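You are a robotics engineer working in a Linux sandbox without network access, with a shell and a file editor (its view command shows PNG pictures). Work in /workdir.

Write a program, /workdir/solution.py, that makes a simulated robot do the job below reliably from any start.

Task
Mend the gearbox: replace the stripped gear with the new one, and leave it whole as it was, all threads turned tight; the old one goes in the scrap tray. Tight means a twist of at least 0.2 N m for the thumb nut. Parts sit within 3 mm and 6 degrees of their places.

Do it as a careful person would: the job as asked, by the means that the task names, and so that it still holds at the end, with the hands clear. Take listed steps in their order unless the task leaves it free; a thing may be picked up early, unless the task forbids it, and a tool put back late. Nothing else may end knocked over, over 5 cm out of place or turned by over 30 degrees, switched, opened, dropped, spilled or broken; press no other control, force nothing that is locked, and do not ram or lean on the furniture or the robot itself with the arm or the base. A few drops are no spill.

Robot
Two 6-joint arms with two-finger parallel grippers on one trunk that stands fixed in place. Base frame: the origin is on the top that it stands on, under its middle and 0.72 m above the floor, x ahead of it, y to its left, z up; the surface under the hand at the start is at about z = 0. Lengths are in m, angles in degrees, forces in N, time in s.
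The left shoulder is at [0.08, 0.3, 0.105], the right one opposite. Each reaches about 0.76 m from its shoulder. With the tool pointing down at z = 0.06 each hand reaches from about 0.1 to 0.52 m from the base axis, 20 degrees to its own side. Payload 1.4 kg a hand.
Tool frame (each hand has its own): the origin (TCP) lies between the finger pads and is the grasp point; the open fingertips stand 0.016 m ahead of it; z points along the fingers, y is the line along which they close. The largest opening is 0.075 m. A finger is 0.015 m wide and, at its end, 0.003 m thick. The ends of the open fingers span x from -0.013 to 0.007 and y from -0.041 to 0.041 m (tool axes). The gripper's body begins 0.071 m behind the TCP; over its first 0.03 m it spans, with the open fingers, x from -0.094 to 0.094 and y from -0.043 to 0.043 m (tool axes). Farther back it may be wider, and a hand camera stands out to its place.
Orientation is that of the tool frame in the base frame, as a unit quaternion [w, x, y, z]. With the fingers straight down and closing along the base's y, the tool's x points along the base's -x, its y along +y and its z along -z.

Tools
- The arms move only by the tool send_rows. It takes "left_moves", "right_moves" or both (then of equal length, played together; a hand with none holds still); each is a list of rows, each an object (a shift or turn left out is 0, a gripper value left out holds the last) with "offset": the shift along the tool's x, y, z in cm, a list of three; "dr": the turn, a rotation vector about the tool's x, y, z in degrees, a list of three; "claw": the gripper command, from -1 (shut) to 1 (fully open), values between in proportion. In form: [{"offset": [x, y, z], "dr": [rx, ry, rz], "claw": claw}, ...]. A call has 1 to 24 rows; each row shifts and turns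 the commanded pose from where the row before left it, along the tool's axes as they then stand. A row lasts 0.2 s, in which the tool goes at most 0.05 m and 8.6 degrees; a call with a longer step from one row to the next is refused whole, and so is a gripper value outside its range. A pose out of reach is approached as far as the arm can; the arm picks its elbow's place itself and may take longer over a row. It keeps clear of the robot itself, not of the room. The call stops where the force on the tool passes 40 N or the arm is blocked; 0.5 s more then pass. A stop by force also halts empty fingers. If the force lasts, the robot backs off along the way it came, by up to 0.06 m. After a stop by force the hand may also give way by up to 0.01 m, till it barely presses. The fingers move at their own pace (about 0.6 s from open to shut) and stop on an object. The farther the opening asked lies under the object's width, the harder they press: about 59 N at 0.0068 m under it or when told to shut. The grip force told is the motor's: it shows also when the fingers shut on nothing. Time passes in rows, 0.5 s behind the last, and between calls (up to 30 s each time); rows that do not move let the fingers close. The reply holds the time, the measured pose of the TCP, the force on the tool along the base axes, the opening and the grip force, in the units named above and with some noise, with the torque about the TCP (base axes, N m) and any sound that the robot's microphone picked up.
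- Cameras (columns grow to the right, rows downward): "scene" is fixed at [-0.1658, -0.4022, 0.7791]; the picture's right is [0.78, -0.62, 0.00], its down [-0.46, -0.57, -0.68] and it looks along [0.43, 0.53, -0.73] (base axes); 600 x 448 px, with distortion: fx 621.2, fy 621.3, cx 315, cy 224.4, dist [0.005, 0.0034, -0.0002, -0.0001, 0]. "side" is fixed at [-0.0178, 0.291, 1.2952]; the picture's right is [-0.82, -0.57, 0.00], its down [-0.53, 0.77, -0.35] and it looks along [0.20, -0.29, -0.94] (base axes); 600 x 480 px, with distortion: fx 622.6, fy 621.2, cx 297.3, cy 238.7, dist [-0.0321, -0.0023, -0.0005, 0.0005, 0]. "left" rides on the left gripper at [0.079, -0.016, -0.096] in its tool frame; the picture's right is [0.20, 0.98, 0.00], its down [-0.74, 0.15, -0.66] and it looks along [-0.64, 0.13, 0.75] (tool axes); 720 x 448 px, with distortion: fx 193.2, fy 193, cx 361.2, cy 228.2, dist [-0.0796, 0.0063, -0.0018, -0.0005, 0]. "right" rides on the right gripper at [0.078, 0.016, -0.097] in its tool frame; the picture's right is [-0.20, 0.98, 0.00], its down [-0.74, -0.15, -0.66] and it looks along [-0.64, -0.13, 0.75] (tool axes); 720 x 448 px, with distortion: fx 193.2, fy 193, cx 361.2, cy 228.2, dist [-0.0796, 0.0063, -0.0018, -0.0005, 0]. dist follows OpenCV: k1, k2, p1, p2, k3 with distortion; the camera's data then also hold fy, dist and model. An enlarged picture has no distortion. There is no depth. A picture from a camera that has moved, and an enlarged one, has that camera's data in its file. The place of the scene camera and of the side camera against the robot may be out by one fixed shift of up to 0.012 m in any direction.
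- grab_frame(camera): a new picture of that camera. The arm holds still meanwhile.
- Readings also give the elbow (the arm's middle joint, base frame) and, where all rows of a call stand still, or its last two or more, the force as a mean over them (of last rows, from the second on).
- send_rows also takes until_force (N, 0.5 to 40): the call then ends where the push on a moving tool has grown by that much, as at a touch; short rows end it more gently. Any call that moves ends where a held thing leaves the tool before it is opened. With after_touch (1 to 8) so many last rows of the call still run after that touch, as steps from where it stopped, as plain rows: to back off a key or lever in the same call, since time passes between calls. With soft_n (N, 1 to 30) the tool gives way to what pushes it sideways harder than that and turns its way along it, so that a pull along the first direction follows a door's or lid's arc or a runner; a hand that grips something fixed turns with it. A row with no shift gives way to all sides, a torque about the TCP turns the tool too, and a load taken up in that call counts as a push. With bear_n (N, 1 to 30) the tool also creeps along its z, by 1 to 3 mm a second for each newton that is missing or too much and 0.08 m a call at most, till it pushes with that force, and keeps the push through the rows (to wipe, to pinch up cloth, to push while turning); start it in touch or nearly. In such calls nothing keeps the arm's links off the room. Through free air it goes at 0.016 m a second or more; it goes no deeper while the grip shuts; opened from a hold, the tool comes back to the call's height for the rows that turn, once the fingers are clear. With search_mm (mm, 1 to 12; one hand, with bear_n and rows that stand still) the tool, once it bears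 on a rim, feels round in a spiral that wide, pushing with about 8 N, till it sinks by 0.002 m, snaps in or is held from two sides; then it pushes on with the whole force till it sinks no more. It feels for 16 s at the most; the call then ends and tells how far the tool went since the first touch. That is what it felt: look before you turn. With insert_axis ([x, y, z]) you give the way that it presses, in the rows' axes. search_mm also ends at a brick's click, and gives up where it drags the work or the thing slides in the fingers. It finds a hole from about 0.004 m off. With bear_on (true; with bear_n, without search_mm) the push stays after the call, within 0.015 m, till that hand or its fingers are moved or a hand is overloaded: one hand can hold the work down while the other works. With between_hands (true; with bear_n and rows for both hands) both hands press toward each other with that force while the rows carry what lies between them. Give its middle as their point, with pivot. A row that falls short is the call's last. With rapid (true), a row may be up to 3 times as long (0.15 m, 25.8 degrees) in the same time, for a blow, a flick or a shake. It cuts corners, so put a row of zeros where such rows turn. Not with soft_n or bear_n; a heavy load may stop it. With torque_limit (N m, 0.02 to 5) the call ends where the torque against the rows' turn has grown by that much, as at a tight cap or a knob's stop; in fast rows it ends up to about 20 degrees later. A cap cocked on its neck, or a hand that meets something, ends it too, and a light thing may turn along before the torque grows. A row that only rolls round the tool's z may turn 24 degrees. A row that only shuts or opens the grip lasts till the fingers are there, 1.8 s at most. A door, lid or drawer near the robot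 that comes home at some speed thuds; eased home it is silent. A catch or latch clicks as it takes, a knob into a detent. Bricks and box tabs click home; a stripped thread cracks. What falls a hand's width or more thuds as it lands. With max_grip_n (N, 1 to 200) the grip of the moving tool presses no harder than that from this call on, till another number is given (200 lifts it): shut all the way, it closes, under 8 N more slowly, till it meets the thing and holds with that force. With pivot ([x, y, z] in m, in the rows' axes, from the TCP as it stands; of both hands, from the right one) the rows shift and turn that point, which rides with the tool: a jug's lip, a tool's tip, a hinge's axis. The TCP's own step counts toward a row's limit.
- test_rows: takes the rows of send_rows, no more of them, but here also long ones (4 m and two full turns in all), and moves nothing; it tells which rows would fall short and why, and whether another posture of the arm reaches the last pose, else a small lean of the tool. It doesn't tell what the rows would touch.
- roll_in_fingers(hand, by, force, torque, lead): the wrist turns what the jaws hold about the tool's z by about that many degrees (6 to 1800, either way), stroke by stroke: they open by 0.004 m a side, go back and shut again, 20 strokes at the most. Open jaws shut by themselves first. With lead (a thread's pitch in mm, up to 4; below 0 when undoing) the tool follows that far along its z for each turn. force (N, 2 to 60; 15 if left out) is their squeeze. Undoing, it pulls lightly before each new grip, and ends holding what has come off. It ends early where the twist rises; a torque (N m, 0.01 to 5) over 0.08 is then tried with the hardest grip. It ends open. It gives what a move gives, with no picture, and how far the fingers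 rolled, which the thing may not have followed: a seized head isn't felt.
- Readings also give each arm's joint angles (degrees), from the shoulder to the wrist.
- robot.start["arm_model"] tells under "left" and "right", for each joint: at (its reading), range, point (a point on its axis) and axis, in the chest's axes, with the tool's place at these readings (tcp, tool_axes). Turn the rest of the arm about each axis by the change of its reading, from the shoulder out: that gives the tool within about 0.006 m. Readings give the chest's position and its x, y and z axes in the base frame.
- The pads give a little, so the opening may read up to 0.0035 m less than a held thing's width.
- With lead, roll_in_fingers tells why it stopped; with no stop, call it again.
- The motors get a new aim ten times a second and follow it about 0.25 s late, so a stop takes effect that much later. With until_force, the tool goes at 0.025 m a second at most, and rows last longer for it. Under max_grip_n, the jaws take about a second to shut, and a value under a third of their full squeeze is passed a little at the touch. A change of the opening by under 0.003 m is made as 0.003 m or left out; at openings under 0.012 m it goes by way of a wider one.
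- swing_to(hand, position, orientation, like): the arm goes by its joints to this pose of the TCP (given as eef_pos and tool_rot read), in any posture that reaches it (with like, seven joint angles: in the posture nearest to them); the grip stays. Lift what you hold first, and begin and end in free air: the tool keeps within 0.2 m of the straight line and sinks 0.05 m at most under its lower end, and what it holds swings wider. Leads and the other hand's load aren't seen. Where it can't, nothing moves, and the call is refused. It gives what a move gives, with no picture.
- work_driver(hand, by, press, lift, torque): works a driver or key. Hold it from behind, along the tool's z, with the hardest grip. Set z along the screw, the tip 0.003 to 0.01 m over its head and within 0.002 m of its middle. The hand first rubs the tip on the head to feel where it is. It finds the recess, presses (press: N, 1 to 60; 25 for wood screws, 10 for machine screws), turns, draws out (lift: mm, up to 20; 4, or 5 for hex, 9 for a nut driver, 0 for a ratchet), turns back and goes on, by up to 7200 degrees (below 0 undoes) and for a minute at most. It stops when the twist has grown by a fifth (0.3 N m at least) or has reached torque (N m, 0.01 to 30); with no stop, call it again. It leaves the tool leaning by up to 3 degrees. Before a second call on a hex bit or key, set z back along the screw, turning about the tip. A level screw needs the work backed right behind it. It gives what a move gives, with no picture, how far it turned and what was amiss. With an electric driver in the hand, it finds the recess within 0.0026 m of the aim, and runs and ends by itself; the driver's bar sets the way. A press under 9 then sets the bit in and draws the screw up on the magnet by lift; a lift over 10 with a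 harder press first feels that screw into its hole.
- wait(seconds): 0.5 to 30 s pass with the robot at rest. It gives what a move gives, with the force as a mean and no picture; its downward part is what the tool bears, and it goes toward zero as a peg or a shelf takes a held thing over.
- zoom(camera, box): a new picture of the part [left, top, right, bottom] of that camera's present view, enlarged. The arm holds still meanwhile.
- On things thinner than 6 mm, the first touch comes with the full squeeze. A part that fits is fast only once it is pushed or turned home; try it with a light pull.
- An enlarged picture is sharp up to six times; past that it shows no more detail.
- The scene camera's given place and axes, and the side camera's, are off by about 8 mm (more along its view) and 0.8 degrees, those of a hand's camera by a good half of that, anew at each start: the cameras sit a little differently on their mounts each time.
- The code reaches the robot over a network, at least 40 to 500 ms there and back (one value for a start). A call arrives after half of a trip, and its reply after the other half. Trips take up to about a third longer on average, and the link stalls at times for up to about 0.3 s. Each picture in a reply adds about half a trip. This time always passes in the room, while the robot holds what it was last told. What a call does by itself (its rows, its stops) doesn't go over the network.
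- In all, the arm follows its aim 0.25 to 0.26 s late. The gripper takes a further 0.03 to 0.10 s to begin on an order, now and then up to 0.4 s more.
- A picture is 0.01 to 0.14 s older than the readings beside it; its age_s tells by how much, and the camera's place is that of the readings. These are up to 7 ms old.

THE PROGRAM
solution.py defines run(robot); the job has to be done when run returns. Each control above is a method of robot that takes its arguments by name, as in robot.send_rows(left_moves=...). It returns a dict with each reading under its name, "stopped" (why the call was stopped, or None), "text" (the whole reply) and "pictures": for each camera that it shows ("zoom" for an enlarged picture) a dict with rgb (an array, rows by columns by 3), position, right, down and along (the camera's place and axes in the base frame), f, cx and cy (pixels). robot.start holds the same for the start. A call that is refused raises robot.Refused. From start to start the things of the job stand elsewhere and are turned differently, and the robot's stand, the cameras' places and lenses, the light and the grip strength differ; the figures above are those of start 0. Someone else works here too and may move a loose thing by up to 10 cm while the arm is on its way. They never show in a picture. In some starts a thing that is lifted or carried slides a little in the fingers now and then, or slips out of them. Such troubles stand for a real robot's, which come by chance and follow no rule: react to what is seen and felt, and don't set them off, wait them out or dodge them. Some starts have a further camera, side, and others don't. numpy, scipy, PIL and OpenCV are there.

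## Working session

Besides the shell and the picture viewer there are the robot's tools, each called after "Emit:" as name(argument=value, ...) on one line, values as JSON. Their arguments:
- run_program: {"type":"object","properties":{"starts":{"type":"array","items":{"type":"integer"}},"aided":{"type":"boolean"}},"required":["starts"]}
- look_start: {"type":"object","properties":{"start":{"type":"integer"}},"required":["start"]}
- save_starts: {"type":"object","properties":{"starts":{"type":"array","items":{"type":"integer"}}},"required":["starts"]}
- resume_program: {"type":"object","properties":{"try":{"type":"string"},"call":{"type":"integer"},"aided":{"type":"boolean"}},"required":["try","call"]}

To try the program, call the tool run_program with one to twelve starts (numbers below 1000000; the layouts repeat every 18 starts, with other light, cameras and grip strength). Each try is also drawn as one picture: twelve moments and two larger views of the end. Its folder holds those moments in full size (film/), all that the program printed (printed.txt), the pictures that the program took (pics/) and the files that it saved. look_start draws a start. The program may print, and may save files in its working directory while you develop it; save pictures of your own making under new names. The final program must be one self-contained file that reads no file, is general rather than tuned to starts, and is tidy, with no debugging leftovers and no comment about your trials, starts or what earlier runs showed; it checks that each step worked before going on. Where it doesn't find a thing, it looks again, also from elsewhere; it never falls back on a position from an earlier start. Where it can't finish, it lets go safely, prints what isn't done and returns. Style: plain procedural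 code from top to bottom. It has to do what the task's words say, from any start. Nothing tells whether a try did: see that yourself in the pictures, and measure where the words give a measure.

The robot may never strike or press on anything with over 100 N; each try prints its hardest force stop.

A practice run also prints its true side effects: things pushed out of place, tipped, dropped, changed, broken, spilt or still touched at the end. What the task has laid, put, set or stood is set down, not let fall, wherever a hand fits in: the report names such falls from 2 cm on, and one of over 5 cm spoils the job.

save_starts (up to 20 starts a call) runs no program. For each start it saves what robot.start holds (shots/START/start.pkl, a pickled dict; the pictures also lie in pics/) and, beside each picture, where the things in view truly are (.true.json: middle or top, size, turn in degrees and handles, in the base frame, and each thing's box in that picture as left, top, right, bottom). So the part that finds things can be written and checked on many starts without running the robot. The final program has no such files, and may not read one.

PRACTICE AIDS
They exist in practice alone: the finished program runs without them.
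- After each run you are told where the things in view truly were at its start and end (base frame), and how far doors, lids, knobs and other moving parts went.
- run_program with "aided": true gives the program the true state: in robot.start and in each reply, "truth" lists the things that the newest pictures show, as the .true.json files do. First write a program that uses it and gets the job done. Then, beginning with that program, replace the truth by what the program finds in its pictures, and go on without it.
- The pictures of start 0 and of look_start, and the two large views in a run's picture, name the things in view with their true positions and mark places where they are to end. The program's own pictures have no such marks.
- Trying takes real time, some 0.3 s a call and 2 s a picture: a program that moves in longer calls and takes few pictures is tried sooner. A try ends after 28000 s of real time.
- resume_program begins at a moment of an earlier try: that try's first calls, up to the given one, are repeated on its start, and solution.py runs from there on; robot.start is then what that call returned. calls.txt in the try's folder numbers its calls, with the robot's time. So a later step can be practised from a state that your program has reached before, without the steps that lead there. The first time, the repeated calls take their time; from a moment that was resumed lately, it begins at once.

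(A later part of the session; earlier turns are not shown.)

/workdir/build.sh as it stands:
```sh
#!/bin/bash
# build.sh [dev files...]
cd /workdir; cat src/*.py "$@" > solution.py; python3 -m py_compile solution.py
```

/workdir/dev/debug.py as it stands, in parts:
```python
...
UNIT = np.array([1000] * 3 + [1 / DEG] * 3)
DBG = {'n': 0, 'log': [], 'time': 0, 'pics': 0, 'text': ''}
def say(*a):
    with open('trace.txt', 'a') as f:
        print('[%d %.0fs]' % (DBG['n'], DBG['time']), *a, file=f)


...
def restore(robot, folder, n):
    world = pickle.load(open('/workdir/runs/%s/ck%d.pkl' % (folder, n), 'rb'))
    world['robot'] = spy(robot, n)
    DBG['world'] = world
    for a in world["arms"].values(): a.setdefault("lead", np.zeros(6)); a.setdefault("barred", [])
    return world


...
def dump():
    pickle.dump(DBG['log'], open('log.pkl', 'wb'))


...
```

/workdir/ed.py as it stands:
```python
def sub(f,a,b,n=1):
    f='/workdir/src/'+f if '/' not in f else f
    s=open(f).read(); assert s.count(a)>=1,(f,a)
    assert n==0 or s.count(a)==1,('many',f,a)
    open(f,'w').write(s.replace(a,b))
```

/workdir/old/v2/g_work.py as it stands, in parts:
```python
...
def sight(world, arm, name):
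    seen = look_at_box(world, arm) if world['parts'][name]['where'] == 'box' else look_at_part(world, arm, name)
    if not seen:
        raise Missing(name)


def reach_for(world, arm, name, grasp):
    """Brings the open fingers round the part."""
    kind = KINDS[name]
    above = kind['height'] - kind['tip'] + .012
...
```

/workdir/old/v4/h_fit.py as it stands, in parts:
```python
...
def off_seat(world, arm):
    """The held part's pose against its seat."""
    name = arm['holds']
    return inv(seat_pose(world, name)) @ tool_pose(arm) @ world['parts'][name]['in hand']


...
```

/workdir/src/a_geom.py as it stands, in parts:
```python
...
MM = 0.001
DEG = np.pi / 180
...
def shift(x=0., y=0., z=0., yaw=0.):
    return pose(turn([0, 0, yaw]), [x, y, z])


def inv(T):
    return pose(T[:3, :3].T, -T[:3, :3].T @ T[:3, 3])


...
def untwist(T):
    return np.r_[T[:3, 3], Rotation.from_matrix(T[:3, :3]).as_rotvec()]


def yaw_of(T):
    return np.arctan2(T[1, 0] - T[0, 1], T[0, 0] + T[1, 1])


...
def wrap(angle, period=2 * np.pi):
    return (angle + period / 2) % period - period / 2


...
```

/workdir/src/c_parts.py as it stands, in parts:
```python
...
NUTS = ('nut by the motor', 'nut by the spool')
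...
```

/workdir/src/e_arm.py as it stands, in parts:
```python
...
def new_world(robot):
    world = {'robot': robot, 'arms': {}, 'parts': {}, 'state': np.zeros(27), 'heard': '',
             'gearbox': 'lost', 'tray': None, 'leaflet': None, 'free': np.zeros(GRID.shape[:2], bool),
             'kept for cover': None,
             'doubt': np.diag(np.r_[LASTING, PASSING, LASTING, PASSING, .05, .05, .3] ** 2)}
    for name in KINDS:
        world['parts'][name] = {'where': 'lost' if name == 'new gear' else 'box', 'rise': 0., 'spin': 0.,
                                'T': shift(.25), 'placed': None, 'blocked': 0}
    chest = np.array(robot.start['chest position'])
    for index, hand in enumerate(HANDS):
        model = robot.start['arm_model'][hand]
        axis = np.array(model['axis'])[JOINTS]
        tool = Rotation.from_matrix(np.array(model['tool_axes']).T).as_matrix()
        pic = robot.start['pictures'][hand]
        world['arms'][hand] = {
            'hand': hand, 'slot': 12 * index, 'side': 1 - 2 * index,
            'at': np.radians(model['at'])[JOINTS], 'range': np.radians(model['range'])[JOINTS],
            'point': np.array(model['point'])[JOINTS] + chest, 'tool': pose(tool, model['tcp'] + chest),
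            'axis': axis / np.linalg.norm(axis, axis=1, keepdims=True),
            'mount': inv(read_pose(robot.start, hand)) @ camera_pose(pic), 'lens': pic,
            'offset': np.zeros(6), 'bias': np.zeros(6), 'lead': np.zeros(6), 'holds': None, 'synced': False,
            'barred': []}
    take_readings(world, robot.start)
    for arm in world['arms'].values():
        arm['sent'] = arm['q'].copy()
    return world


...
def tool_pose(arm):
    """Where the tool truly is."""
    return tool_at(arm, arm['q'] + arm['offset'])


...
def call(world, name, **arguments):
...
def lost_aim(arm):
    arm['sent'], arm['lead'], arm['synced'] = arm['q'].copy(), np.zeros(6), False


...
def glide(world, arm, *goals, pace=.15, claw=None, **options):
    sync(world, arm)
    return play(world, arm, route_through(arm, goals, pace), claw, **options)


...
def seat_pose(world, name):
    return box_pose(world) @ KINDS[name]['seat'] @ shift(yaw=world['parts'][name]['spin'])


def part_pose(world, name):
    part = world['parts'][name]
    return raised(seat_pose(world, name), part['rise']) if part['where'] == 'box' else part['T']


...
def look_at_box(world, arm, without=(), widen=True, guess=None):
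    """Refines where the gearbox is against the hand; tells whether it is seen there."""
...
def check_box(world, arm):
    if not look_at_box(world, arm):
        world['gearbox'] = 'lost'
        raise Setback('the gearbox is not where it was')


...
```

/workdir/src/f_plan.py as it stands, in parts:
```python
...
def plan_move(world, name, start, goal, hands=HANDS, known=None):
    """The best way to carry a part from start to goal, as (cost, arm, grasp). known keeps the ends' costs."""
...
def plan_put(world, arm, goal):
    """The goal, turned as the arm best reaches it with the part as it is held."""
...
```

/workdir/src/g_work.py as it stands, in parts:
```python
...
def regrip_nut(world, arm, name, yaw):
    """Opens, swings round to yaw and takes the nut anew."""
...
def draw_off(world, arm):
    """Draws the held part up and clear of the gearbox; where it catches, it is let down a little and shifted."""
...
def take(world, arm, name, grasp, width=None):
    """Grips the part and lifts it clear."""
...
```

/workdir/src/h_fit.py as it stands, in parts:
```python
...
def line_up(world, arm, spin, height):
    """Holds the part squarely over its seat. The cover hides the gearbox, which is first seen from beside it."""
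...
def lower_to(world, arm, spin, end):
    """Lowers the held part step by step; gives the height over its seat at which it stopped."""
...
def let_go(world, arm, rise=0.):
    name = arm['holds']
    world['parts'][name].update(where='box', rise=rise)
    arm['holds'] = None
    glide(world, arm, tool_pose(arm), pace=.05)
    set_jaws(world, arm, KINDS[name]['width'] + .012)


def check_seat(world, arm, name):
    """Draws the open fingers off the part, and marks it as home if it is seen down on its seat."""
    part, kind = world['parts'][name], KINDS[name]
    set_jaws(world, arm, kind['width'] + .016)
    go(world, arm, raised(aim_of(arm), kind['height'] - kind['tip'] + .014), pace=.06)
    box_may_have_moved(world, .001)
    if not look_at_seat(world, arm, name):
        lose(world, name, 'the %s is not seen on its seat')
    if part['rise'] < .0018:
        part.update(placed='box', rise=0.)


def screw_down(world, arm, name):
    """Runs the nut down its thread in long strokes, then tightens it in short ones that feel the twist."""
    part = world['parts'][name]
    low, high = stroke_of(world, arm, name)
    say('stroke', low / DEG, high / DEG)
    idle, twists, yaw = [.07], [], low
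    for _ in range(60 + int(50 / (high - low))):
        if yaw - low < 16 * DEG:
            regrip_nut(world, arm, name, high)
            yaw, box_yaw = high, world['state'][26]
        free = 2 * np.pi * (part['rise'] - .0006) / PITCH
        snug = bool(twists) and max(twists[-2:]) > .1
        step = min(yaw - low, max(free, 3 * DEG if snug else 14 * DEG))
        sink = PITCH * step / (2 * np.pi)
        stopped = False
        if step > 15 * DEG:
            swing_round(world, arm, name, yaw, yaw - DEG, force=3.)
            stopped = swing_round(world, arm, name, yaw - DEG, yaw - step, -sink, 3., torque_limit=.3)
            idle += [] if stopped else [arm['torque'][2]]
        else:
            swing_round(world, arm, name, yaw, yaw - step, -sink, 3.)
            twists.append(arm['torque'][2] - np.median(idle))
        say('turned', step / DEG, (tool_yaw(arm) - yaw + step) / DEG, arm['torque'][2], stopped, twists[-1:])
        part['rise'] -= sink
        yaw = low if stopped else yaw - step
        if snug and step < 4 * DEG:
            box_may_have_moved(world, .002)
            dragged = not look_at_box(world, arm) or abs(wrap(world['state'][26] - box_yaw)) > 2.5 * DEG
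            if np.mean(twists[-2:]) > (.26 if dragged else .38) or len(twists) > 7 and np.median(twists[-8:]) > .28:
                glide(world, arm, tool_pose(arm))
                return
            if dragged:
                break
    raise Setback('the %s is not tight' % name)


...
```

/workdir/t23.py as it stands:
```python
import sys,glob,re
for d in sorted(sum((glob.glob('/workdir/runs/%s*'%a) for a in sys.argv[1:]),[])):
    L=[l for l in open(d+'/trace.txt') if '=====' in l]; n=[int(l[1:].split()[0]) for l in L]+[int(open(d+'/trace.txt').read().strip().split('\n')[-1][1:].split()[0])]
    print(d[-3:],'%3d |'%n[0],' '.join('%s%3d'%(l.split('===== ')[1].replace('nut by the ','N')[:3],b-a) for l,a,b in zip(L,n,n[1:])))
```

```bash
cd /workdir; ls runs | tail -30; ls runs/043_start230 | grep -v '^p0' | grep -v '^p1' | head -50; cat runs/043_start230/printed.txt | tail -30; grep -n -e turned -e regrip -e rise -e SETBACK -e '=====' runs/043_start230/trace.txt | sed -n '/nut by the motor box/,/collar box/p' | cut -c1-140 | head -120
```

```text
036_start87
036_start88
036_start89
036_start90
036_start91
036_start92
036_start93
037_start200
037_start201
037_start202
037_start203
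037_start204
037_start205
037_start206
037_start212
038_start0
039_start0
040_start0
041_start217
041_start220
041_start223
042_start0
043_start230
043_start231
043_start232
043_start233
043_start234
043_start235
043_start236
043_start237
calls.txt
ck1000.pkl
ck1028.pkl
ck105.pkl
ck1067.pkl
ck128.pkl
ck289.pkl
ck387.pkl
ck412.pkl
ck434.pkl
ck462.pkl
ck516.pkl
ck54.pkl
ck551.pkl
ck581.pkl
ck609.pkl
ck643.pkl
ck79.pkl
ck865.pkl
film
film.png
log.pkl
pics
printed.txt
solution.py
trace.txt
The gearbox is mended, and the stripped gear lies in the scrap tray.
573:[643 958s] ===== nut by the motor box
600:[671 992s] rise nut by the motor 6.137257356207515 0.6389615673070477
601:[671 992s] regrip [-0.26  0.32  0.03 -0.06 -0.18 -0.24]
602:[674 1000s] turned 124.0 0.3461256566726874 0.11 False []
608:[678 1003s] rise nut by the motor 5.572402801699836 0.6917540576228405
609:[678 1003s] regrip [-0.21 -0.71  1.39 -0.31  0.18 -0.26]
610:[682 1011s] turned 124.0 0.4628467482798925 0.07 False []
616:[686 1014s] rise nut by the motor 5.74087717980662 0.6621470822345054
617:[686 1014s] regrip [-0.52 -0.5   2.53 -0.33 -0.15 -0.25]
618:[690 1023s] turned 124.0 0.2793266068079664 0.06 False []
624:[694 1026s] rise nut by the motor 5.105869316479106 0.6625667647095514
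625:[694 1026s] regrip [-0.14 -1.44  1.03 -0.21 -0.19 -0.01]
626:[698 1034s] turned 124.0 0.36845417142039266 0.08 False []
632:[702 1037s] rise nut by the motor 4.685725706661509 0.6482764904574999
633:[702 1037s] regrip [ 0.1  -1.17  1.35 -0.37 -0.1  -0.18]
634:[706 1046s] turned 124.0 0.6195536471555274 0.07 False []
640:[710 1049s] rise nut by the motor 4.395016447119607 0.6830564450097273
641:[710 1049s] regrip [ 0.02 -0.75  1.72 -0.04 -0.11  0.06]
642:[714 1057s] turned 124.0 0.5735074942315975 0.11 False []
648:[718 1060s] rise nut by the motor 4.00550633151589 0.696305002143239
649:[718 1060s] regrip [-0.9  -1.49  1.26 -0.21 -0.3  -0.09]
650:[722 1069s] turned 124.0 0.5709032147336464 0.08 False []
656:[726 1072s] rise nut by the motor 3.833140178661487 0.6573376586227241
657:[726 1072s] regrip [-0.27 -1.64  1.58  0.01 -0.27  0.09]
658:[730 1080s] turned 124.0 0.5976193996387702 0.06 False []
664:[734 1083s] rise nut by the motor 3.310608861202366 0.6929880270990222
665:[734 1083s] regrip [-0.49 -0.66  3.11 -0.24 -0.35 -0.19]
666:[738 1092s] turned 124.0 0.5638008466259002 0.11 False []
672:[742 1094s] rise nut by the motor 3.0374416745147514 0.6797240142765908
673:[742 1094s] regrip [-0.99 -1.39  1.72 -0.1  -0.28 -0.16]
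674:[746 1103s] turned 124.0 0.7014130727210639 0.12 False []
680:[750 1106s] rise nut by the motor 2.5605406427950115 0.6947752933664333
681:[750 1106s] regrip [-0.49 -1.24  2.45 -0.05 -0.27 -0.19]
682:[754 1114s] turned 124.0 0.5618925357003325 0.09 False []
688:[758 1118s] rise nut by the motor 2.8431157497770116 0.6824865279459308
689:[758 1118s] regrip [ 0.49 -1.17  2.7  -0.12 -0.25 -0.11]
690:[762 1126s] turned 124.0 0.4573415837140376 0.07 False []
696:[766 1129s] rise nut by the motor 2.027696473384355 0.6558118934355293
697:[766 1129s] regrip [ 0.16 -1.2   1.72 -0.1  -0.34  0.03]
698:[770 1138s] turned 124.0 0.6827177685092232 0.09 False []
704:[774 1141s] rise nut by the motor 1.6907818822861769 0.6587216992403718
705:[774 1141s] regrip [-0.32 -1.95  2.16 -0.05 -0.21 -0.06]
706:[778 1149s] turned 124.0 0.3874734489662937 0.07 False []
712:[782 1152s] rise nut by the motor 2.3243941566642166 0.6311291536146071
713:[782 1152s] regrip [ 0.68 -1.46  2.25  0.02  0.04  0.19]
714:[786 1161s] turned 124.0 0.8312919486314401 0.08 False []
720:[790 1164s] rise nut by the motor 1.1481941235143704 0.6505527087062497
721:[790 1164s] regrip [ 1.12 -1.63  1.15  0.05 -0.1   0.08]
722:[794 1172s] turned 124.0 0.649891605275318 0.1 False []
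728:[798 1175s] rise nut by the motor 0.8693946163438188 0.6518383602806537
729:[798 1175s] regrip [ 1.58 -1.58  1.72 -0.13 -0.13  0.28]
730:[802 1183s] turned 96.98206188377476 0.40400537092254346 0.05 False []
731:[803 1185s] turned 14.0 0.5280419127639354 0.08 False [np.float64(0.0)]
737:[807 1188s] rise nut by the motor 0.34585029699152336 0.6499195691927314
738:[807 1188s] regrip [ 0.93 -1.05  2.37 -0.17  0.    0.24]
739:[810 1192s] turned 14.0 0.9399478367144414 0.12 False [np.float64(0.039999999999999994)]
740:[811 1193s] turned 14.0 0.508978477357956 0.1 False [np.float64(0.020000000000000004)]
741:[812 1194s] turned 14.0 0.09922174268179347 0.05 False [np.float64(-0.03)]
742:[813 1196s] turned 14.0 0.26440757487697525 0.1 False [np.float64(0.020000000000000004)]
743:[814 1197s] turned 14.0 0.24421943734476134 0.08 False [np.float64(0.0)]
744:[815 1198s] turned 14.0 0.3566257593385734 0.07 False [np.float64(-0.009999999999999995)]
745:[816 1199s] turned 14.0 0.5160082268522264 0.07 False [np.float64(-0.009999999999999995)]
746:[817 1201s] turned 14.0 0.7483905851134448 0.11 False [np.float64(0.03)]
752:[821 1204s] rise nut by the motor -0.026272158364662457 0.6438399251472818
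753:[821 1204s] regrip [ 1.26 -1.16  2.42 -0.03  0.09  0.27]
754:[824 1208s] turned 14.0 1.1107437852984667 0.19 False [np.float64(0.11)]
755:[825 1209s] turned 3.0 1.4242242938060357 0.16 False [np.float64(0.08)]
757:[827 1210s] turned 3.0 1.5228288547322169 0.2 False [np.float64(0.12000000000000001)]
759:[829 1212s] turned 3.0 1.449735250684313 0.19 False [np.float64(0.11)]
761:[831 1213s] turned 3.0 1.6180615747255456 0.2 False [np.float64(0.12000000000000001)]
763:[833 1215s] turned 3.0 2.0829564036713593 0.29 False [np.float64(0.20999999999999996)]
765:[835 1216s] turned 3.0 2.0414178479129665 0.32 False [np.float64(0.24)]
767:[837 1218s] turned 3.0 1.7743426991326032 0.31 False [np.float64(0.22999999999999998)]
769:[839 1219s] turned 3.0 2.1844695946411212 0.3 False [np.float64(0.21999999999999997)]
771:[840 1219s] SETBACK the nut by the motor is not tight
786:[855 1233s] rise nut by the motor 0.09566545348801969 0.7224867159980405
787:[855 1233s] regrip [ 0.55  2.46 -3.09 -0.14  0.38 -0.2 ]
788:[858 1238s] turned 14.0 2.348965358236323 0.43 False [np.float64(0.36)]
789:[859 1239s] turned 3.0 2.958990964667811 0.43 False [np.float64(0.36)]
797:[865 1244s] rise nut by the motor 0.1614767033049913 0.7824694333711643
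798:[865 1244s] ===== nut by the spool box
825:[895 1294s] rise nut by the spool 5.599371960477925 0.7949702130112312
826:[895 1294s] regrip [-0.41  0.08  1.11 -0.04 -0.47  0.33]
827:[899 1306s] turned 252.0 -0.023757934559042557 0.09 False []
833:[903 1312s] rise nut by the spool 5.154689391349901 0.789599933541719
834:[903 1312s] regrip [-3.49 -0.32  0.19  0.61 -1.32 -0.09]
835:[908 1324s] turned 252.0 0.57585536708658 0.04 False []
841:[912 1329s] rise nut by the spool 4.402535427756218 0.819648090166202
842:[912 1329s] regrip [-2.49 -2.01 -0.05  0.66 -1.17 -0.33]
843:[917 1342s] turned 252.0 0.17008504532656293 0.03 False []
849:[921 1346s] rise nut by the spool 4.258228811592199 0.8187904379081116
850:[921 1346s] regrip [-3.59 -2.17 -0.12  0.56 -1.19 -0.44]
851:[926 1360s] turned 252.0 -0.1392210812032149 0.06 False []
857:[930 1364s] rise nut by the spool 2.9443564051422344 0.8075240329743966
858:[930 1364s] regrip [-3.68  0.72 -0.78  0.38 -1.17 -0.27]
859:[935 1377s] turned 252.0 0.2961938079933698 0.08 False []
865:[939 1382s] rise nut by the spool 2.262652508606938 0.805206386001691
866:[939 1382s] regrip [-2.88 -1.43 -0.66  0.54 -1.04 -0.22]
867:[944 1395s] turned 252.0 0.16391734736357474 0.1 False []
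873:[948 1399s] rise nut by the spool 1.6643380687190457 0.8023961753921152
874:[948 1399s] regrip [-1.89 -1.06 -0.43  0.72 -0.92 -0.05]
875:[953 1413s] turned 252.0 -0.0037986110822660355 0.04 False []
881:[957 1417s] rise nut by the spool 1.2263968364267797 0.791140301499891
882:[957 1417s] regrip [-2.48 -0.67 -0.51  0.59 -0.76 -0.18]
883:[962 1429s] turned 225.50286111364068 0.4914049363886299 0.08 False []
884:[963 1430s] turned 14.0 0.4832006420904643 0.06 False [np.float64(-0.010000000000000009)]
890:[967 1435s] rise nut by the spool 0.1507490625790725 0.7869147003643026
891:[967 1435s] regrip [-2.37 -0.84 -1.84  0.58 -0.84 -0.17]
892:[970 1440s] turned 14.0 0.39796713409249956 0.07 False [np.float64(0.0)]
893:[971 1441s] turned 14.0 0.8754130344979574 0.07 False [np.float64(0.0)]
894:[972 1442s] turned 14.0 0.4925724831561593 0.12 False [np.float64(0.04999999999999999)]
895:[973 1443s] turned 14.0 0.7613743759047429 0.07 False [np.float64(0.0)]
896:[974 1445s] turned 14.0 0.5009690236569049 0.07 False [np.float64(0.0)]
897:[975 1446s] turned 14.0 0.46286870225242976 0.09 False [np.float64(0.01999999999999999)]
898:[976 1447s] turned 14.0 0.471333361275504 0.1 False [np.float64(0.03)]
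899:[977 1449s] turned 14.0 0.25834028953377164 0.07 False [np.float64(0.0)]
900:[978 1450s] turned 14.0 0.5651036413786743 0.13 False [np.float64(0.06)]
901:[979 1452s] turned 14.0 0.39392582798272346 0.07 False [np.float64(0.0)]
902:[980 1453s] turned 14.0 0.4430425306072403 0.15 False [np.float64(0.07999999999999999)]
903:[981 1455s] turned 14.0 1.398388355049373 0.22 False [np.float64(0.15)]
```

```bash
cd /workdir; python3 t23.py 043 | cut -c1-200; sed -n '/===== motor box/,/===== spool box/p' runs/043_start232/trace.txt | grep -v -e '  fit' -e CHECKP | cut -c1-130 | sed -e 's/\(\.[0-9][0-9]\)[0-9]\{3,\}/\1/g'
```

```text
230  54 | spo 25 mot 26 col 23 Nmo161 Nsp 98 cov 25 spa 22 blu 28 str 54 new 35 blu 30 spa 28 cov 34 Nmo222 Nsp135 col 28 mot 39 spo 45
231  56 | spo 26 mot 25 col 23 Nmo 94 Nsp 94 cov 25 spa 22 blu 24 str 27 new 38 blu 34 spa 26 cov 30 Nmo158 Nsp141 col 32 mot 35 spo 43
232  57 | spo 25 mot 25 col 25 Nmo 95 Nsp113 cov 27 spa 22 blu 24 str 31 new 42 blu 42 spa 31 cov 37 Nmo130 Nsp203 col 36 mot132 spo 44
233  56 | spo 25 mot 23 col 25 Nmo136 Nsp 99 cov 24 spa 24 blu 26 str 27 new 37 blu 30 spa 27 cov 33 Nmo172 Nsp135 col 30 mot 34 spo 73
234  54 | spo 29 mot 28 col 28 Nmo107 Nsp 94 cov 31 spa 24 blu 28 str 34 new 32 blu 41 spa 34 cov 31 Nmo140 Nsp154 col 29 mot 50 spo 42
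235  57 | spo 24 mot 24 col 24 Nmo194 Nsp100 cov 23 spa 22 blu 24 str 27 new 32 blu 30 spa 54 cov 29 Nmo270 Nsp122 col 29 mot 37 spo 40
236  57 | spo 23 mot 26 col 26 Nmo 97 Nsp 97 cov 28 spa 27 blu 25 str 30 new 33 blu 30 spa 26 cov 31 Nmo138 Nsp141 col 33 mot 35 spo 47
237  54 | spo 27 mot 27 col 28 Nmo 95 Nsp 95 cov 24 spa 23 blu 28 str 31 new 37 blu 34 spa 31 cov 33 Nmo147 Nsp135 col 32 mot 42 spo 45
[965 1783s] ===== motor box
[965 1783s] MOVE motor box left 2.13 0.0
[966 1786s] travel 17.30 [151.33 477.78 133.48]
[968 1790s] reach motor 0.0508 [-4.5   3.27 -8.77 -0.76 -0.69  0.08]
[970 1792s] reach motor 0.0508 [-2.56 -0.16 -0.99 -0.03  0.07  0.08]
[972 1795s] reach motor 0 [-0.07  0.33  0.54 -0.01 -0.18  0.07]
[976 1802s] travel 8.79 [212.63 130.68 167.11]
[979 1806s] line up motor [ 2.47 -4.74 50.18 -0.49 -1.56 -4.22]
[981 1812s] line up motor [ 0.24 -0.54 41.1   0.05 -0.01 -0.13]
[982 1814s] lower 31.10 [-0.47  0.39 30.92  0.01  0.18  0.11] [ 1.5 -1.2 -0.6]
[983 1816s] lower 20.92 [-0.22  0.4  21.01  0.07  0.01  0.  ] [ 3.  -1.7  0. ]
[984 1818s] lower 11.00 [-0.21  1.04 11.8   0.09 -0.09  0.16] [ 0.7 -0.4 -1.8]
[985 1819s] lower 1.80 [-1.75  0.45  7.23  0.05  0.01  0.14] [ 2.  -2.1  4.6]
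[991 1830s] lower 2.56 [-1.38  0.28  6.75 -0.15 -0.03 -0.12] [-1.  -0.5  1.9]
[999 1846s] lower 1.32 [-1.23 -0.73  6.95  0.07  0.13 -0.15] [ 2.8 -0.5  6.5]
[1007 1861s] lower 1.98 [-2.69 -0.8   6.87 -0.    0.13 -0.16] [ 2.1 -0.2  5.4]
[1015 1876s] lower 1.82 [-0.63 -0.72  6.96  0.14 -0.29 -0.03] [-0.1  0.2  4.7]
[1021 1887s] lower 1.23 [-0.89 -0.27  7.01  0.23 -0.2  -0.1 ] [ 1.6 -1.7  6.3]
[1029 1903s] lower 1.56 [-0.91 -0.49  6.87 -0.    0.14 -0.22] [ 2.1 -0.3  5.6]
[1033 1910s] lower 2.78 [-1.38  0.11  7.12  0.01 -0.09 -0.13] [ 2.8 -0.7  4.6]
[1034 1911s] draw motor 0.011 [-5.62 -1.45 11.63 -0.25  1.07 -0.27] [ -2.7   2.3 -10.4]
[1035 1912s] draw motor 0.011 [-5.37  0.48 15.35 -0.06  1.04 -0.22] [ -2.9   1.1 -11.6]
[1036 1914s] draw motor 0.011 [-4.3   1.35 18.92  0.16  0.85 -0.27] [ -2.3   1.  -11.8]
[1037 1915s] draw motor 0.011 [-3.99  2.05 21.07  0.25  0.81 -0.21] [ -4.2   2.  -12.3]
[1038 1915s] CAUGHT motor [-3.96  3.14  0.  ]
[1040 1918s] draw motor 0.011 [-8.13  3.29  9.64  0.45  2.45  0.08] [ -3.    2.  -10.3]
[1041 1919s] draw motor 0.011 [-7.74  3.25 12.32  0.49  2.43  0.02] [ -2.2   1.1 -10.1]
[1042 1920s] draw motor 0.011 [-7.95  3.29 13.59  0.42  2.64  0.03] [ -3.4   1.5 -10.2]
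[1043 1920s] CAUGHT motor [-3.9   4.06  0.  ]
[1045 1924s] draw motor 0.011 [-5.39  1.59 11.58  0.01  1.66 -0.2 ] [ 1.6 -0.6 -3. ]
[1046 1925s] draw motor 0.011 [-7.06  1.03 18.52 -0.16  2.03 -0.17] [-0.6  0.  -3.6]
[1047 1926s] draw motor 0.011 [-5.48  1.15 26.13 -0.1   1.77 -0.25] [ 0.2  0.1 -5.2]
[1048 1928s] draw motor 0.011 [-2.31  1.38 34.43 -0.23  1.14 -0.12] [ 1.9 -0.4 -2.5]
[1049 1929s] draw motor 0.011 [-2.13  2.25 43.11 -0.13  0.96 -0.07] [ 0.7 -1.2 -2. ]
[1050 1930s] travel 9.64 [231.03 126.27 161.11]
[1053 1932s] line up motor [ 9.3   1.55 48.12  0.47  0.77 -0.03]
[1055 1941s] line up motor [-0.25 -0.56 42.06  0.11  0.05 -0.06]
[1056 1943s] lower 32.06 [-1.86  0.52 31.56 -0.12  0.21 -0.01] [ 0.5 -1.2 -0.2]
[1057 1945s] lower 21.56 [-0.72  0.95 22.34 -0.07  0.   -0.02] [-0.3 -1.  -0.8]
[1058 1946s] lower 12.34 [-0.52  0.88 13.37 -0.16 -0.1  -0.  ] [-1.2 -1.7 -2.3]
[1059 1948s] lower 3.37 [-2.01 -0.02  5.89 -0.12  0.1  -0.1 ] [1.7 0.1 2.7]
[1060 1949s] lower -3.0 [-1.57 -0.98  5.42 -0.19  0.05 -0.28] [ 1.8 -0.1  8.7]
[1061 1952s] bear 6.0 [-2.5   0.55  4.76  0.23  0.39 -0.07] [-1.   0.   2.5]
[1062 1953s] lower -3.0 [-0.99 -0.76  5.6   0.45 -0.63 -0.12] [ 2.8 -0.4  6.1]
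[1068 1965s] lower 0.76 [-0.56 -0.22  6.41  0.15  0.03 -0.15] [ 2.3 -0.9  5.4]
[1076 1980s] lower 1.55 [-1.59  0.26  6.39  0.05  0.12 -0.19] [ 1.4 -0.1  7.6]
[1084 1996s] lower 1.69 [ 0.49  0.12  1.04  0.07 -0.22 -0.16] [-2.3  0.1 -0.2]
[1085 1997s] lower -3.0 [ 0.64 -0.05  0.71  0.02 -0.28 -0.16] [1.3 0.  4.4]
[1086 1999s] bear 6.0 [-0.75  0.69  0.14  0.24  0.09 -0.22] [ 0.  -0.2  4.6]
[1087 2001s] bear 10.0 [-0.87  0.83 -0.35  0.23  0.09 -0.17] [ 1.1 -0.2  9.8]
[1088 2003s] bear 14.0 [-0.85  0.67 -0.99  0.34  0.14 -0.31] [-0.9  0.6 13.5]
[1089 2005s] bear 18.0 [-1.17  0.79 -1.53  0.32  0.18 -0.26] [-1.1  0.6 17. ]
[1090 2007s] send_rows  heard: snap
[1090 2007s] bear 22.0 [-2.42  0.45 -3.6   0.21  0.44 -0.21] [ 2.4 -1.3 23. ]
[1091 2009s] bear 22.0 [ 0.73  0.36 -0.15  0.1  -0.27 -0.05] [ 5.1 -3.9  3.2]
[1097 2015s] rise motor 0.41 0.68
[1097 2015s] ===== spool box
```

```bash
cd /workdir; cat > t24.py <<'E'
import sys,glob,re,numpy as np,collections
S=collections.defaultdict(list)
for run in sys.argv[1:]:
  for d in sorted(glob.glob('/workdir/runs/%s*'%run)):
    try: lines=open(d+'/trace.txt').read().split('\n')
    except: continue
    cur=[];name=None
    for l in lines:
        m=re.match(r'\[(\d+) \d+s\] draw (.*) (0\.\d+) \[(.*)\] \[(.*)\]',l)
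        if m:
            name=m.group(2); v=[float(x) for x in m.group(4).split()]; f=[float(x) for x in m.group(5).split()]
            cur.append('%.0f(%.0f,%.0f|%.0f)'%(v[2],v[0],v[1],f[2]))
        elif 'CAUGHT' in l: cur.append('C')
        elif ('=====' in l or 'travel' in l) and cur:
            S[name].append(d[-3:]+' '+' '.join(cur)); cur=[]
for k in ('motor','spool','cover','blue gear'):
    print(k); print('\n'.join(S[k][:(16 if k=='motor' else 8)]))
E
python3 t24.py 043 036 | cut -c1-220
```

```text
motor
230 13(-0,1|-3) 27(-1,1|-4) 40(-0,1|-6)
231 13(1,-0|-2) 25(1,-0|-3) 37(1,0|-4) 46(1,0|-4)
232 10(-0,-0|-3) 20(-1,-0|-4) 32(-2,-1|-6) 43(-2,-0|-4)
232 12(-6,-1|-10) 15(-5,0|-12) 19(-4,1|-12) 21(-4,2|-12) C 10(-8,3|-10) 12(-8,3|-10) 14(-8,3|-10) C 12(-5,2|-3) 19(-7,1|-4) 26(-5,1|-5) 34(-2,1|-2) 43(-2,2|-2)
233 12(-0,2|-3) 24(0,2|-4) 38(-0,2|-3) 47(1,2|-5)
234 13(1,1|-4) 24(-1,1|-3) 36(0,1|-4) 47(-1,1|-4)
235 11(-0,1|-4) 22(0,-0|-3) 32(-0,-0|-4) 42(-0,-1|-4)
236 11(1,-1|-4) 22(1,-1|-4) 34(2,-0|-3) 45(2,-2|-5)
237 12(-2,1|-4) 23(-1,1|-4) 32(-3,1|-5) 44(-1,3|-4)
t87 12(1,-0|-4) 23(1,-1|-5) 35(2,0|-4) 47(1,-0|-4)
t88 11(0,-1|-4) 22(-1,-1|-4) 33(1,-1|-4) 44(0,-1|-4)
t89 11(0,1|-4) 22(-0,2|-4) 33(-1,1|-4) 46(-1,2|-4)
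t90 15(0,1|-4) 28(0,0|-3) 42(-0,-0|-4)
t91 11(-1,-1|-4) 21(-1,-1|-4) 32(-0,-0|-4) 43(-1,-1|-3)
t92 13(2,-2|-5) 23(0,-2|-5) 34(1,-3|-4) 44(2,-3|-4)
t93 12(-1,1|-5) 23(-0,1|-4) 36(-0,1|-5) 47(-0,1|-3)
spool
230 9(0,-0|-2) 20(0,0|-2) 28(0,-0|-2)
231 10(1,1|-1) 20(1,1|-2) 29(1,0|-3)
232 10(-1,0|-3) 20(-2,0|-3) 29(-2,0|-3)
233 9(0,0|-2) 19(-0,1|-1) 29(0,0|-2)
234 11(-1,-0|-3) 21(-1,0|-3) 30(-1,1|-2)
235 10(0,-1|-1) 23(0,-1|-2) 30(0,0|-1)
236 9(1,-1|-2) 19(0,-1|-3) 30(-0,-1|-2)
237 9(-1,0|-2) 20(0,-0|-3) 30(-0,-0|-2)
cover
230 9(2,-0|-3) 17(2,-0|-2) 26(1,-0|-4) 35(1,-0|-3) 44(2,0|-4)
231 10(-1,1|-4) 21(0,1|-4) 31(1,1|-5) 42(2,1|-4) 47(2,1|-3)
232 11(-0,-0|-3) 20(0,0|-4) 28(0,1|-4) 36(0,0|-3) 45(-1,0|-4)
233 10(0,-0|-2) 19(0,0|-4) 30(-0,1|-2) 39(-1,0|-3) 48(-1,0|-5)
234 14(1,-0|-4) 26(1,-1|-5) 39(0,0|-5) 51(-0,0|-1)
235 11(0,-0|-2) 22(0,-1|-2) 33(-0,-1|-4) 43(0,-0|-2)
236 10(-0,-1|-4) 19(-1,-1|-2) 28(0,-1|-3) 36(0,-0|-3) 46(1,-0|-3)
237 11(0,1|-4) 20(1,1|-3) 29(-0,1|-3) 38(1,1|-4) 47(-0,1|-3)
blue gear
230 9(1,-1|-2) 17(1,-0|-2) 26(1,-1|-1) 35(1,-0|-2) 44(0,-0|-1) 50(0,1|-2)
231 11(-0,-0|-2) 23(-0,-0|-2) 35(0,-1|-2) 45(0,-0|-1)
232 9(-0,0|-2) 20(-1,1|-3) 31(-0,1|-3) 41(-2,0|-3) 50(-0,1|-2)
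233 11(1,-0|-2) 21(1,-0|-2) 31(0,-0|-2) 42(0,-0|-1) 51(0,-0|-3)
234 13(1,-0|-0) 21(0,-0|-2) 26(-0,-1|-2) 33(-0,-1|-2) 40(-0,-0|-2) 48(-1,-1|-1)
235 10(-0,-0|-1) 20(0,-1|-1) 30(0,-1|-2) 40(0,-1|-2) 49(0,-1|-2)
236 9(-0,-1|-2) 19(-1,-0|-1) 30(-1,-0|-2) 40(-1,-0|-2) 49(-1,-1|-1)
237 9(-1,-1|-2) 19(-1,-1|-2) 29(-0,-1|-2) 38(-1,-1|-3) 49(-0,-0|-2)
```

```bash
cd /workdir; cat > /tmp/e1.py <<'E'
from ed import sub
sub('h_fit.py', '''    idle, twists, yaw = [.07], [], low
    for _ in range(60 + int(50 / (high - low))):
        if yaw - low < 16 * DEG:
            regrip_nut(world, arm, name, high)
            yaw, box_yaw = high, world['state'][26]
''', '''    idle, twists, yaw = [.07], part['twists'], low
    for _ in range(110 + int(50 / (high - low))):
        if yaw - low < 16 * DEG:
            expected = part['rise']
            regrip_nut(world, arm, name, high)
            part['rise'] = (part['rise'] + expected) / 2
            yaw, box_yaw = high, world['state'][26]
''')
sub('h_fit.py', '''            dragged = not look_at_box(world, arm) or abs(wrap(world['state'][26] - box_yaw)) > 2.5 * DEG
            if np.mean(twists[-2:]) > (.26 if dragged else .38) or len(twists) > 7 and np.median(twists[-8:]) > .28:
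                glide(world, arm, tool_pose(arm))
                return
            if dragged:
                break
''', '''            seen = look_at_box(world, arm)
            dragged = wrap(box_yaw - world['state'][26]) > 2.5 * DEG
            if np.mean(twists[-2:]) > (.2 if dragged else .38) or len(twists) > 7 and np.median(twists[-8:]) > .28:
                glide(world, arm, tool_pose(arm))
                return
            if dragged or not seen:
                yaw = low
''')
sub('h_fit.py', '''    world['parts'][name].update(where='box', rise=rise)
''', '''    world['parts'][name].update(where='box', rise=rise, twists=[])
''')
sub('h_fit.py', '''    if part['rise'] < .0018:''', '''    if part['rise'] < (.003 if name in NUTS else .0018):''')
sub('e_arm.py', """'T': shift(.25), 'placed': None, 'blocked': 0}""", """'T': shift(.25), 'placed': None, 'blocked': 0, 'twists': []}""")
E
python3 /tmp/e1.py; cat ed.py; grep -n "def wrap" -A4 src/a_geom.py; ls dev; cat dev/d2.py dev/drops.py
```

```text
def sub(f,a,b,n=1):
    f='/workdir/src/'+f if '/' not in f else f
    s=open(f).read(); assert s.count(a)>=1,(f,a)
    assert n==0 or s.count(a)==1,('many',f,a)
    open(f,'w').write(s.replace(a,b))
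62:def wrap(angle, period=2 * np.pi):
63-    return (angle + period / 2) % period - period / 2
64-
65-
66-def raised(T, height):
d1.py
d2.py
debug.py
drops.py
full.py
r1.py
r2.py
res.py
rough.py
surv.py
x1.py
x10.py
x11.py
x12.py
x13.py
x2.py
x3.py
x4.py
x5.py
x6.py
x7.py
x8.py
x9.py


def run(robot):
    """Drops each part once on its way, and lets the program put things right."""
    rng = np.random.default_rng(int(abs(robot.start['left_eef_pos'][0] * 1e4 + robot.start['right_eef_pos'][2] * 3e4)))
    DBG['quiet'] = True
    try:
        world = DBG['world'] = new_world(spy(robot))
        survey(world)
        keep_room_for_cover(world)
        for name, place in DROPPED:
            say('=====', name)
            part = world['parts'][name]
            try:
                if part['where'] == 'lost':
                    find_part(world, name)
                cost, arm, grasp, spot = plan_parking(world, name)
                take(world, arm, name, grasp)
                drop_it(world, arm, spot, rng, rng.choice([0, .3, .6]) * (name != 'cover'))
                t = true_thing(world, name, part['T'][:3, 3], truth_now(world))
                say('TRUTH', name, t and (t['centre'], t['tilt'], t['foot_top_z']))
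            except Setback as e:
                say('SETBACK', e)
                back_off(world)
            checkpoint(world, name)
            try:
                bring(world, name, place)
            except Unfinished as e:
                say('UNFINISHED', e)
                back_off(world)
                if any(a['holds'] for a in world['arms'].values()) or part['where'] == 'box':
                    break
            t = true_thing(world, name, part['T'][:3, 3], truth_now(world))
            say('RESULT', name, part['where'], t and (t['centre'], t['tilt'], t['foot_top_z']))
            if name == 'cover':
                world['kept for cover'] = None
    except Exception:
        import traceback; say(traceback.format_exc())
    finally:
        dump()


DROPPED = [('new gear', 'table')] + STEPS[:9]


TRUE_NAMES = {'spool': 'spool', 'motor': 'winch motor', 'collar': 'shaft collar', 'cover': 'gearbox cover', 'spacer': 'spacer',
              'blue gear': 'blue gear', 'stripped gear': 'stripped gear', 'new gear': 'gear', NUTS[0]: 'thumb nut', NUTS[1]: 'thumb nut'}


def truth_now(world):
    world['robot'].grab_frame(camera='scene')
    return DBG['log'][-1]['reply'].get('truth', [])


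def true_thing(world, name, near, truth):
    known = [part_pose(world, n)[:2, 3] for n, p in world['parts'].items() if n != name and TRUE_NAMES[n] == TRUE_NAMES[name] and p['where'] != 'lost']
    if name == 'spacer':
        known.append((box_pose(world) @ shift(X_BLUE * MM))[:2, 3])
    c = [t for t in truth if t['name'] == TRUE_NAMES[name] and 'centre' in t and all(np.linalg.norm(t['centre'][:2] - k) > .014 for k in known)]
    return min(c, key=lambda t: np.linalg.norm(t['centre'][:2] - near[:2]), default=None)


def drop_it(world, arm, goal, rng, lean=0.):
    """Carries toward goal and opens the fingers on the way."""
    name = arm['holds']
    part = world['parts'][name]
    end = raised(plan_put(world, arm, goal), .018) @ inv(part['in hand'])
    start = aim_of(arm)
    share = rng.uniform(.25, .9)
    q = inverse(arm, [start, end])[0]
    mid = tool_at(arm, q[0] + (q[1] - q[0]) * share)
    mid[:3, 3] = start[:3, 3] + share * (end[:3, 3] - start[:3, 3])
    mid[2, 3] = max(start[2, 3], .13)
    go(world, arm, raised(start, max(0, .13 - start[2, 3])), mid @ twist([0, 0, 0, 0, lean, 0]))
    part['where'], part['T'], arm['holds'] = 'lost', tool_pose(arm) @ part['in hand'], None
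    way = (end[:3, 3] - start[:3, 3]) * [1, 1, 0]
    glide(world, arm, shift(*way / np.linalg.norm(way) * .03) @ aim_of(arm), claw=claw_for(KINDS[name]['width'] + .02), pace=.1)
    call(world, 'wait', seconds=3)
    say('DROPPED', name, part['T'][:3, 3] * 1000, lean / DEG)
```

```bash
cd /workdir; cat > /tmp/e2.py <<'E'
from ed import sub
sub('h_fit.py', '''    idle, twists, yaw = [.07], part['twists'], low
''', '''    idle, twists, yaw, drags = [.07], part['twists'], low, 0
''')
sub('h_fit.py', '''            if np.mean(twists[-2:]) > (.2 if dragged else .38) or len''', '''            drags += dragged
            if np.mean(twists[-2:]) > .38 / (1 + drags) or len''')
E
python3 /tmp/e2.py; cat > dev/m1.py <<'E'


def run(robot):
    try:
        world = restore(robot, '043_start232', 965)
        for p in world['parts'].values(): p.setdefault('twists', [])
        name = 'motor'
        cost, arm, grasp = plan_move(world, name, part_pose(world, name), seat_pose(world, name))
        take(world, arm, name, grasp)
        spin = yaw_of(inv(seat_pose(world, name)) @ plan_put(world, arm, seat_pose(world, name)))
        part = world['parts'][name]
        for dx, dy, da in TRIALS:
            say('===== trial', dx, dy, da)
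            line_up(world, arm, spin, .041)
            true = part['in hand'].copy()
            part['in hand'] = true @ shift(yaw=-spin) @ shift(-dx * MM, -dy * MM, 0, -da * DEG) @ shift(yaw=spin)
            height = lower_to(world, arm, spin, -.003)
            part['in hand'] = true
            if height > .004:
                t0 = DBG['time']
                r = call(world, 'send_rows', **{arm['hand'] + '_moves': [{}] * 3}, bear_n=6, search_mm=4)
                lost_aim(arm)
                say('SEARCH', DBG['time'] - t0, untwist(shift(yaw=-spin) @ off_seat(world, arm)) * UNIT, r['stopped'])
                glide(world, arm, tool_pose(arm))
                check_box(world, arm)
                say('after', untwist(shift(yaw=-spin) @ off_seat(world, arm)) * UNIT, [t for t in truth_of() if t['name'] in ('gearbox base', 'winch motor')])
            draw_off(world, arm)
    except Exception:
        import traceback; say(traceback.format_exc())
    finally:
        dump()


def truth_of():
    for e in DBG['log'][::-1]:
        if 'reply' in e and e['reply'].get('truth'):
            return [{k: t[k] for k in ('name', 'centre', 'yaw', 'tilt') if k in t} for t in e['reply']['truth']]
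    return []


TRIALS = [(0, 0, 0), (-1.2, 0, 0), (0, 1.5, 0), (0, -1.5, 0), (1.8, 0, 0), (0, 0, 3), (0, 0, -3), (-1, 1, 1.5)]
E
./build.sh dev/debug.py dev/m1.py; grep -n '^965\|^ *965' runs/043_start232/calls.txt | cut -c1-200
```

```text
965:965 1783.9 s zoom
```

Emit:
resume_program(try="043_start232", call=965, aided=true)

```text
start 232: the program ran to its end; ended at 2226 s after 207 calls; force stops 0; side effects: winch motor is still touched; picture: runs/044_start232/film.png
truly, at the start (base frame, m): gearbox base middle [0.259, 0.069, 0.038], turned -55.0 degrees; output gear middle [0.294, 0.02, 0.054], turned -55.0 degrees; gear middle [0.378, -0.297, 0.016], turned -47.0 degrees; blue gear middle [0.245, 0.089, 0.04], turned -55.0 degrees; pillar middle [0.195, 0.161, 0.035], turned -55.0 degrees; pillar middle [0.324, -0.023, 0.035], turned -55.0 degrees; gearbox cover middle [0.259, 0.069, 0.063], turned -55.0 degrees; thumb nut middle [0.195, 0.161, 0.07], turned -55.0 degrees; thumb nut middle [0.324, -0.023, 0.07], turned -55.0 degrees; winch motor middle [0.221, 0.124, 0.082], turned -55.0 degrees; spool middle [0.294, 0.02, 0.088], turned -55.0 degrees; stripped gear middle [0.27, 0.054, 0.03], turned -55.0 degrees; scrap tray top [0.324, 0.36, 0.004], turned -87.0 degrees; scrap tray middle [0.324, 0.36, 0.015], turned -87.0 degrees; leaflet middle [0.548, 0.081, 0.133], turned -93.0 degrees
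truly, at the end (base frame, m): gearbox base middle [0.282, 0.077, 0.038], turned -66.0 degrees; output gear middle [0.307, 0.022, 0.054], turned -61.0 degrees; gear middle [0.29, 0.06, 0.03], turned -112.0 degrees; blue gear middle [0.272, 0.099, 0.04], turned -66.0 degrees; pillar middle [0.237, 0.179, 0.035], turned -66.0 degrees; pillar middle [0.328, -0.025, 0.035], turned -66.0 degrees; gearbox cover middle [0.282, 0.077, 0.063], turned -66.0 degrees; shaft collar middle [0.307, 0.021, 0.068], turned -70.0 degrees; thumb nut middle [0.237, 0.179, 0.07], turned 143.0 degrees; thumb nut middle [0.328, -0.025, 0.07], turned 87.0 degrees; winch motor middle [0.251, 0.138, 0.127], turned -64.0 degrees; spool middle [0.344, 0.14, 0.013], turned -33.0 degrees; stripped gear middle [0.324, 0.365, 0.02], turned 143.0 degrees; scrap tray top [0.324, 0.36, 0.004], turned -87.0 degrees; scrap tray middle [0.324, 0.36, 0.015], turned -87.0 degrees; leaflet middle [0.548, 0.081, 0.133], turned -93.0 degrees
```

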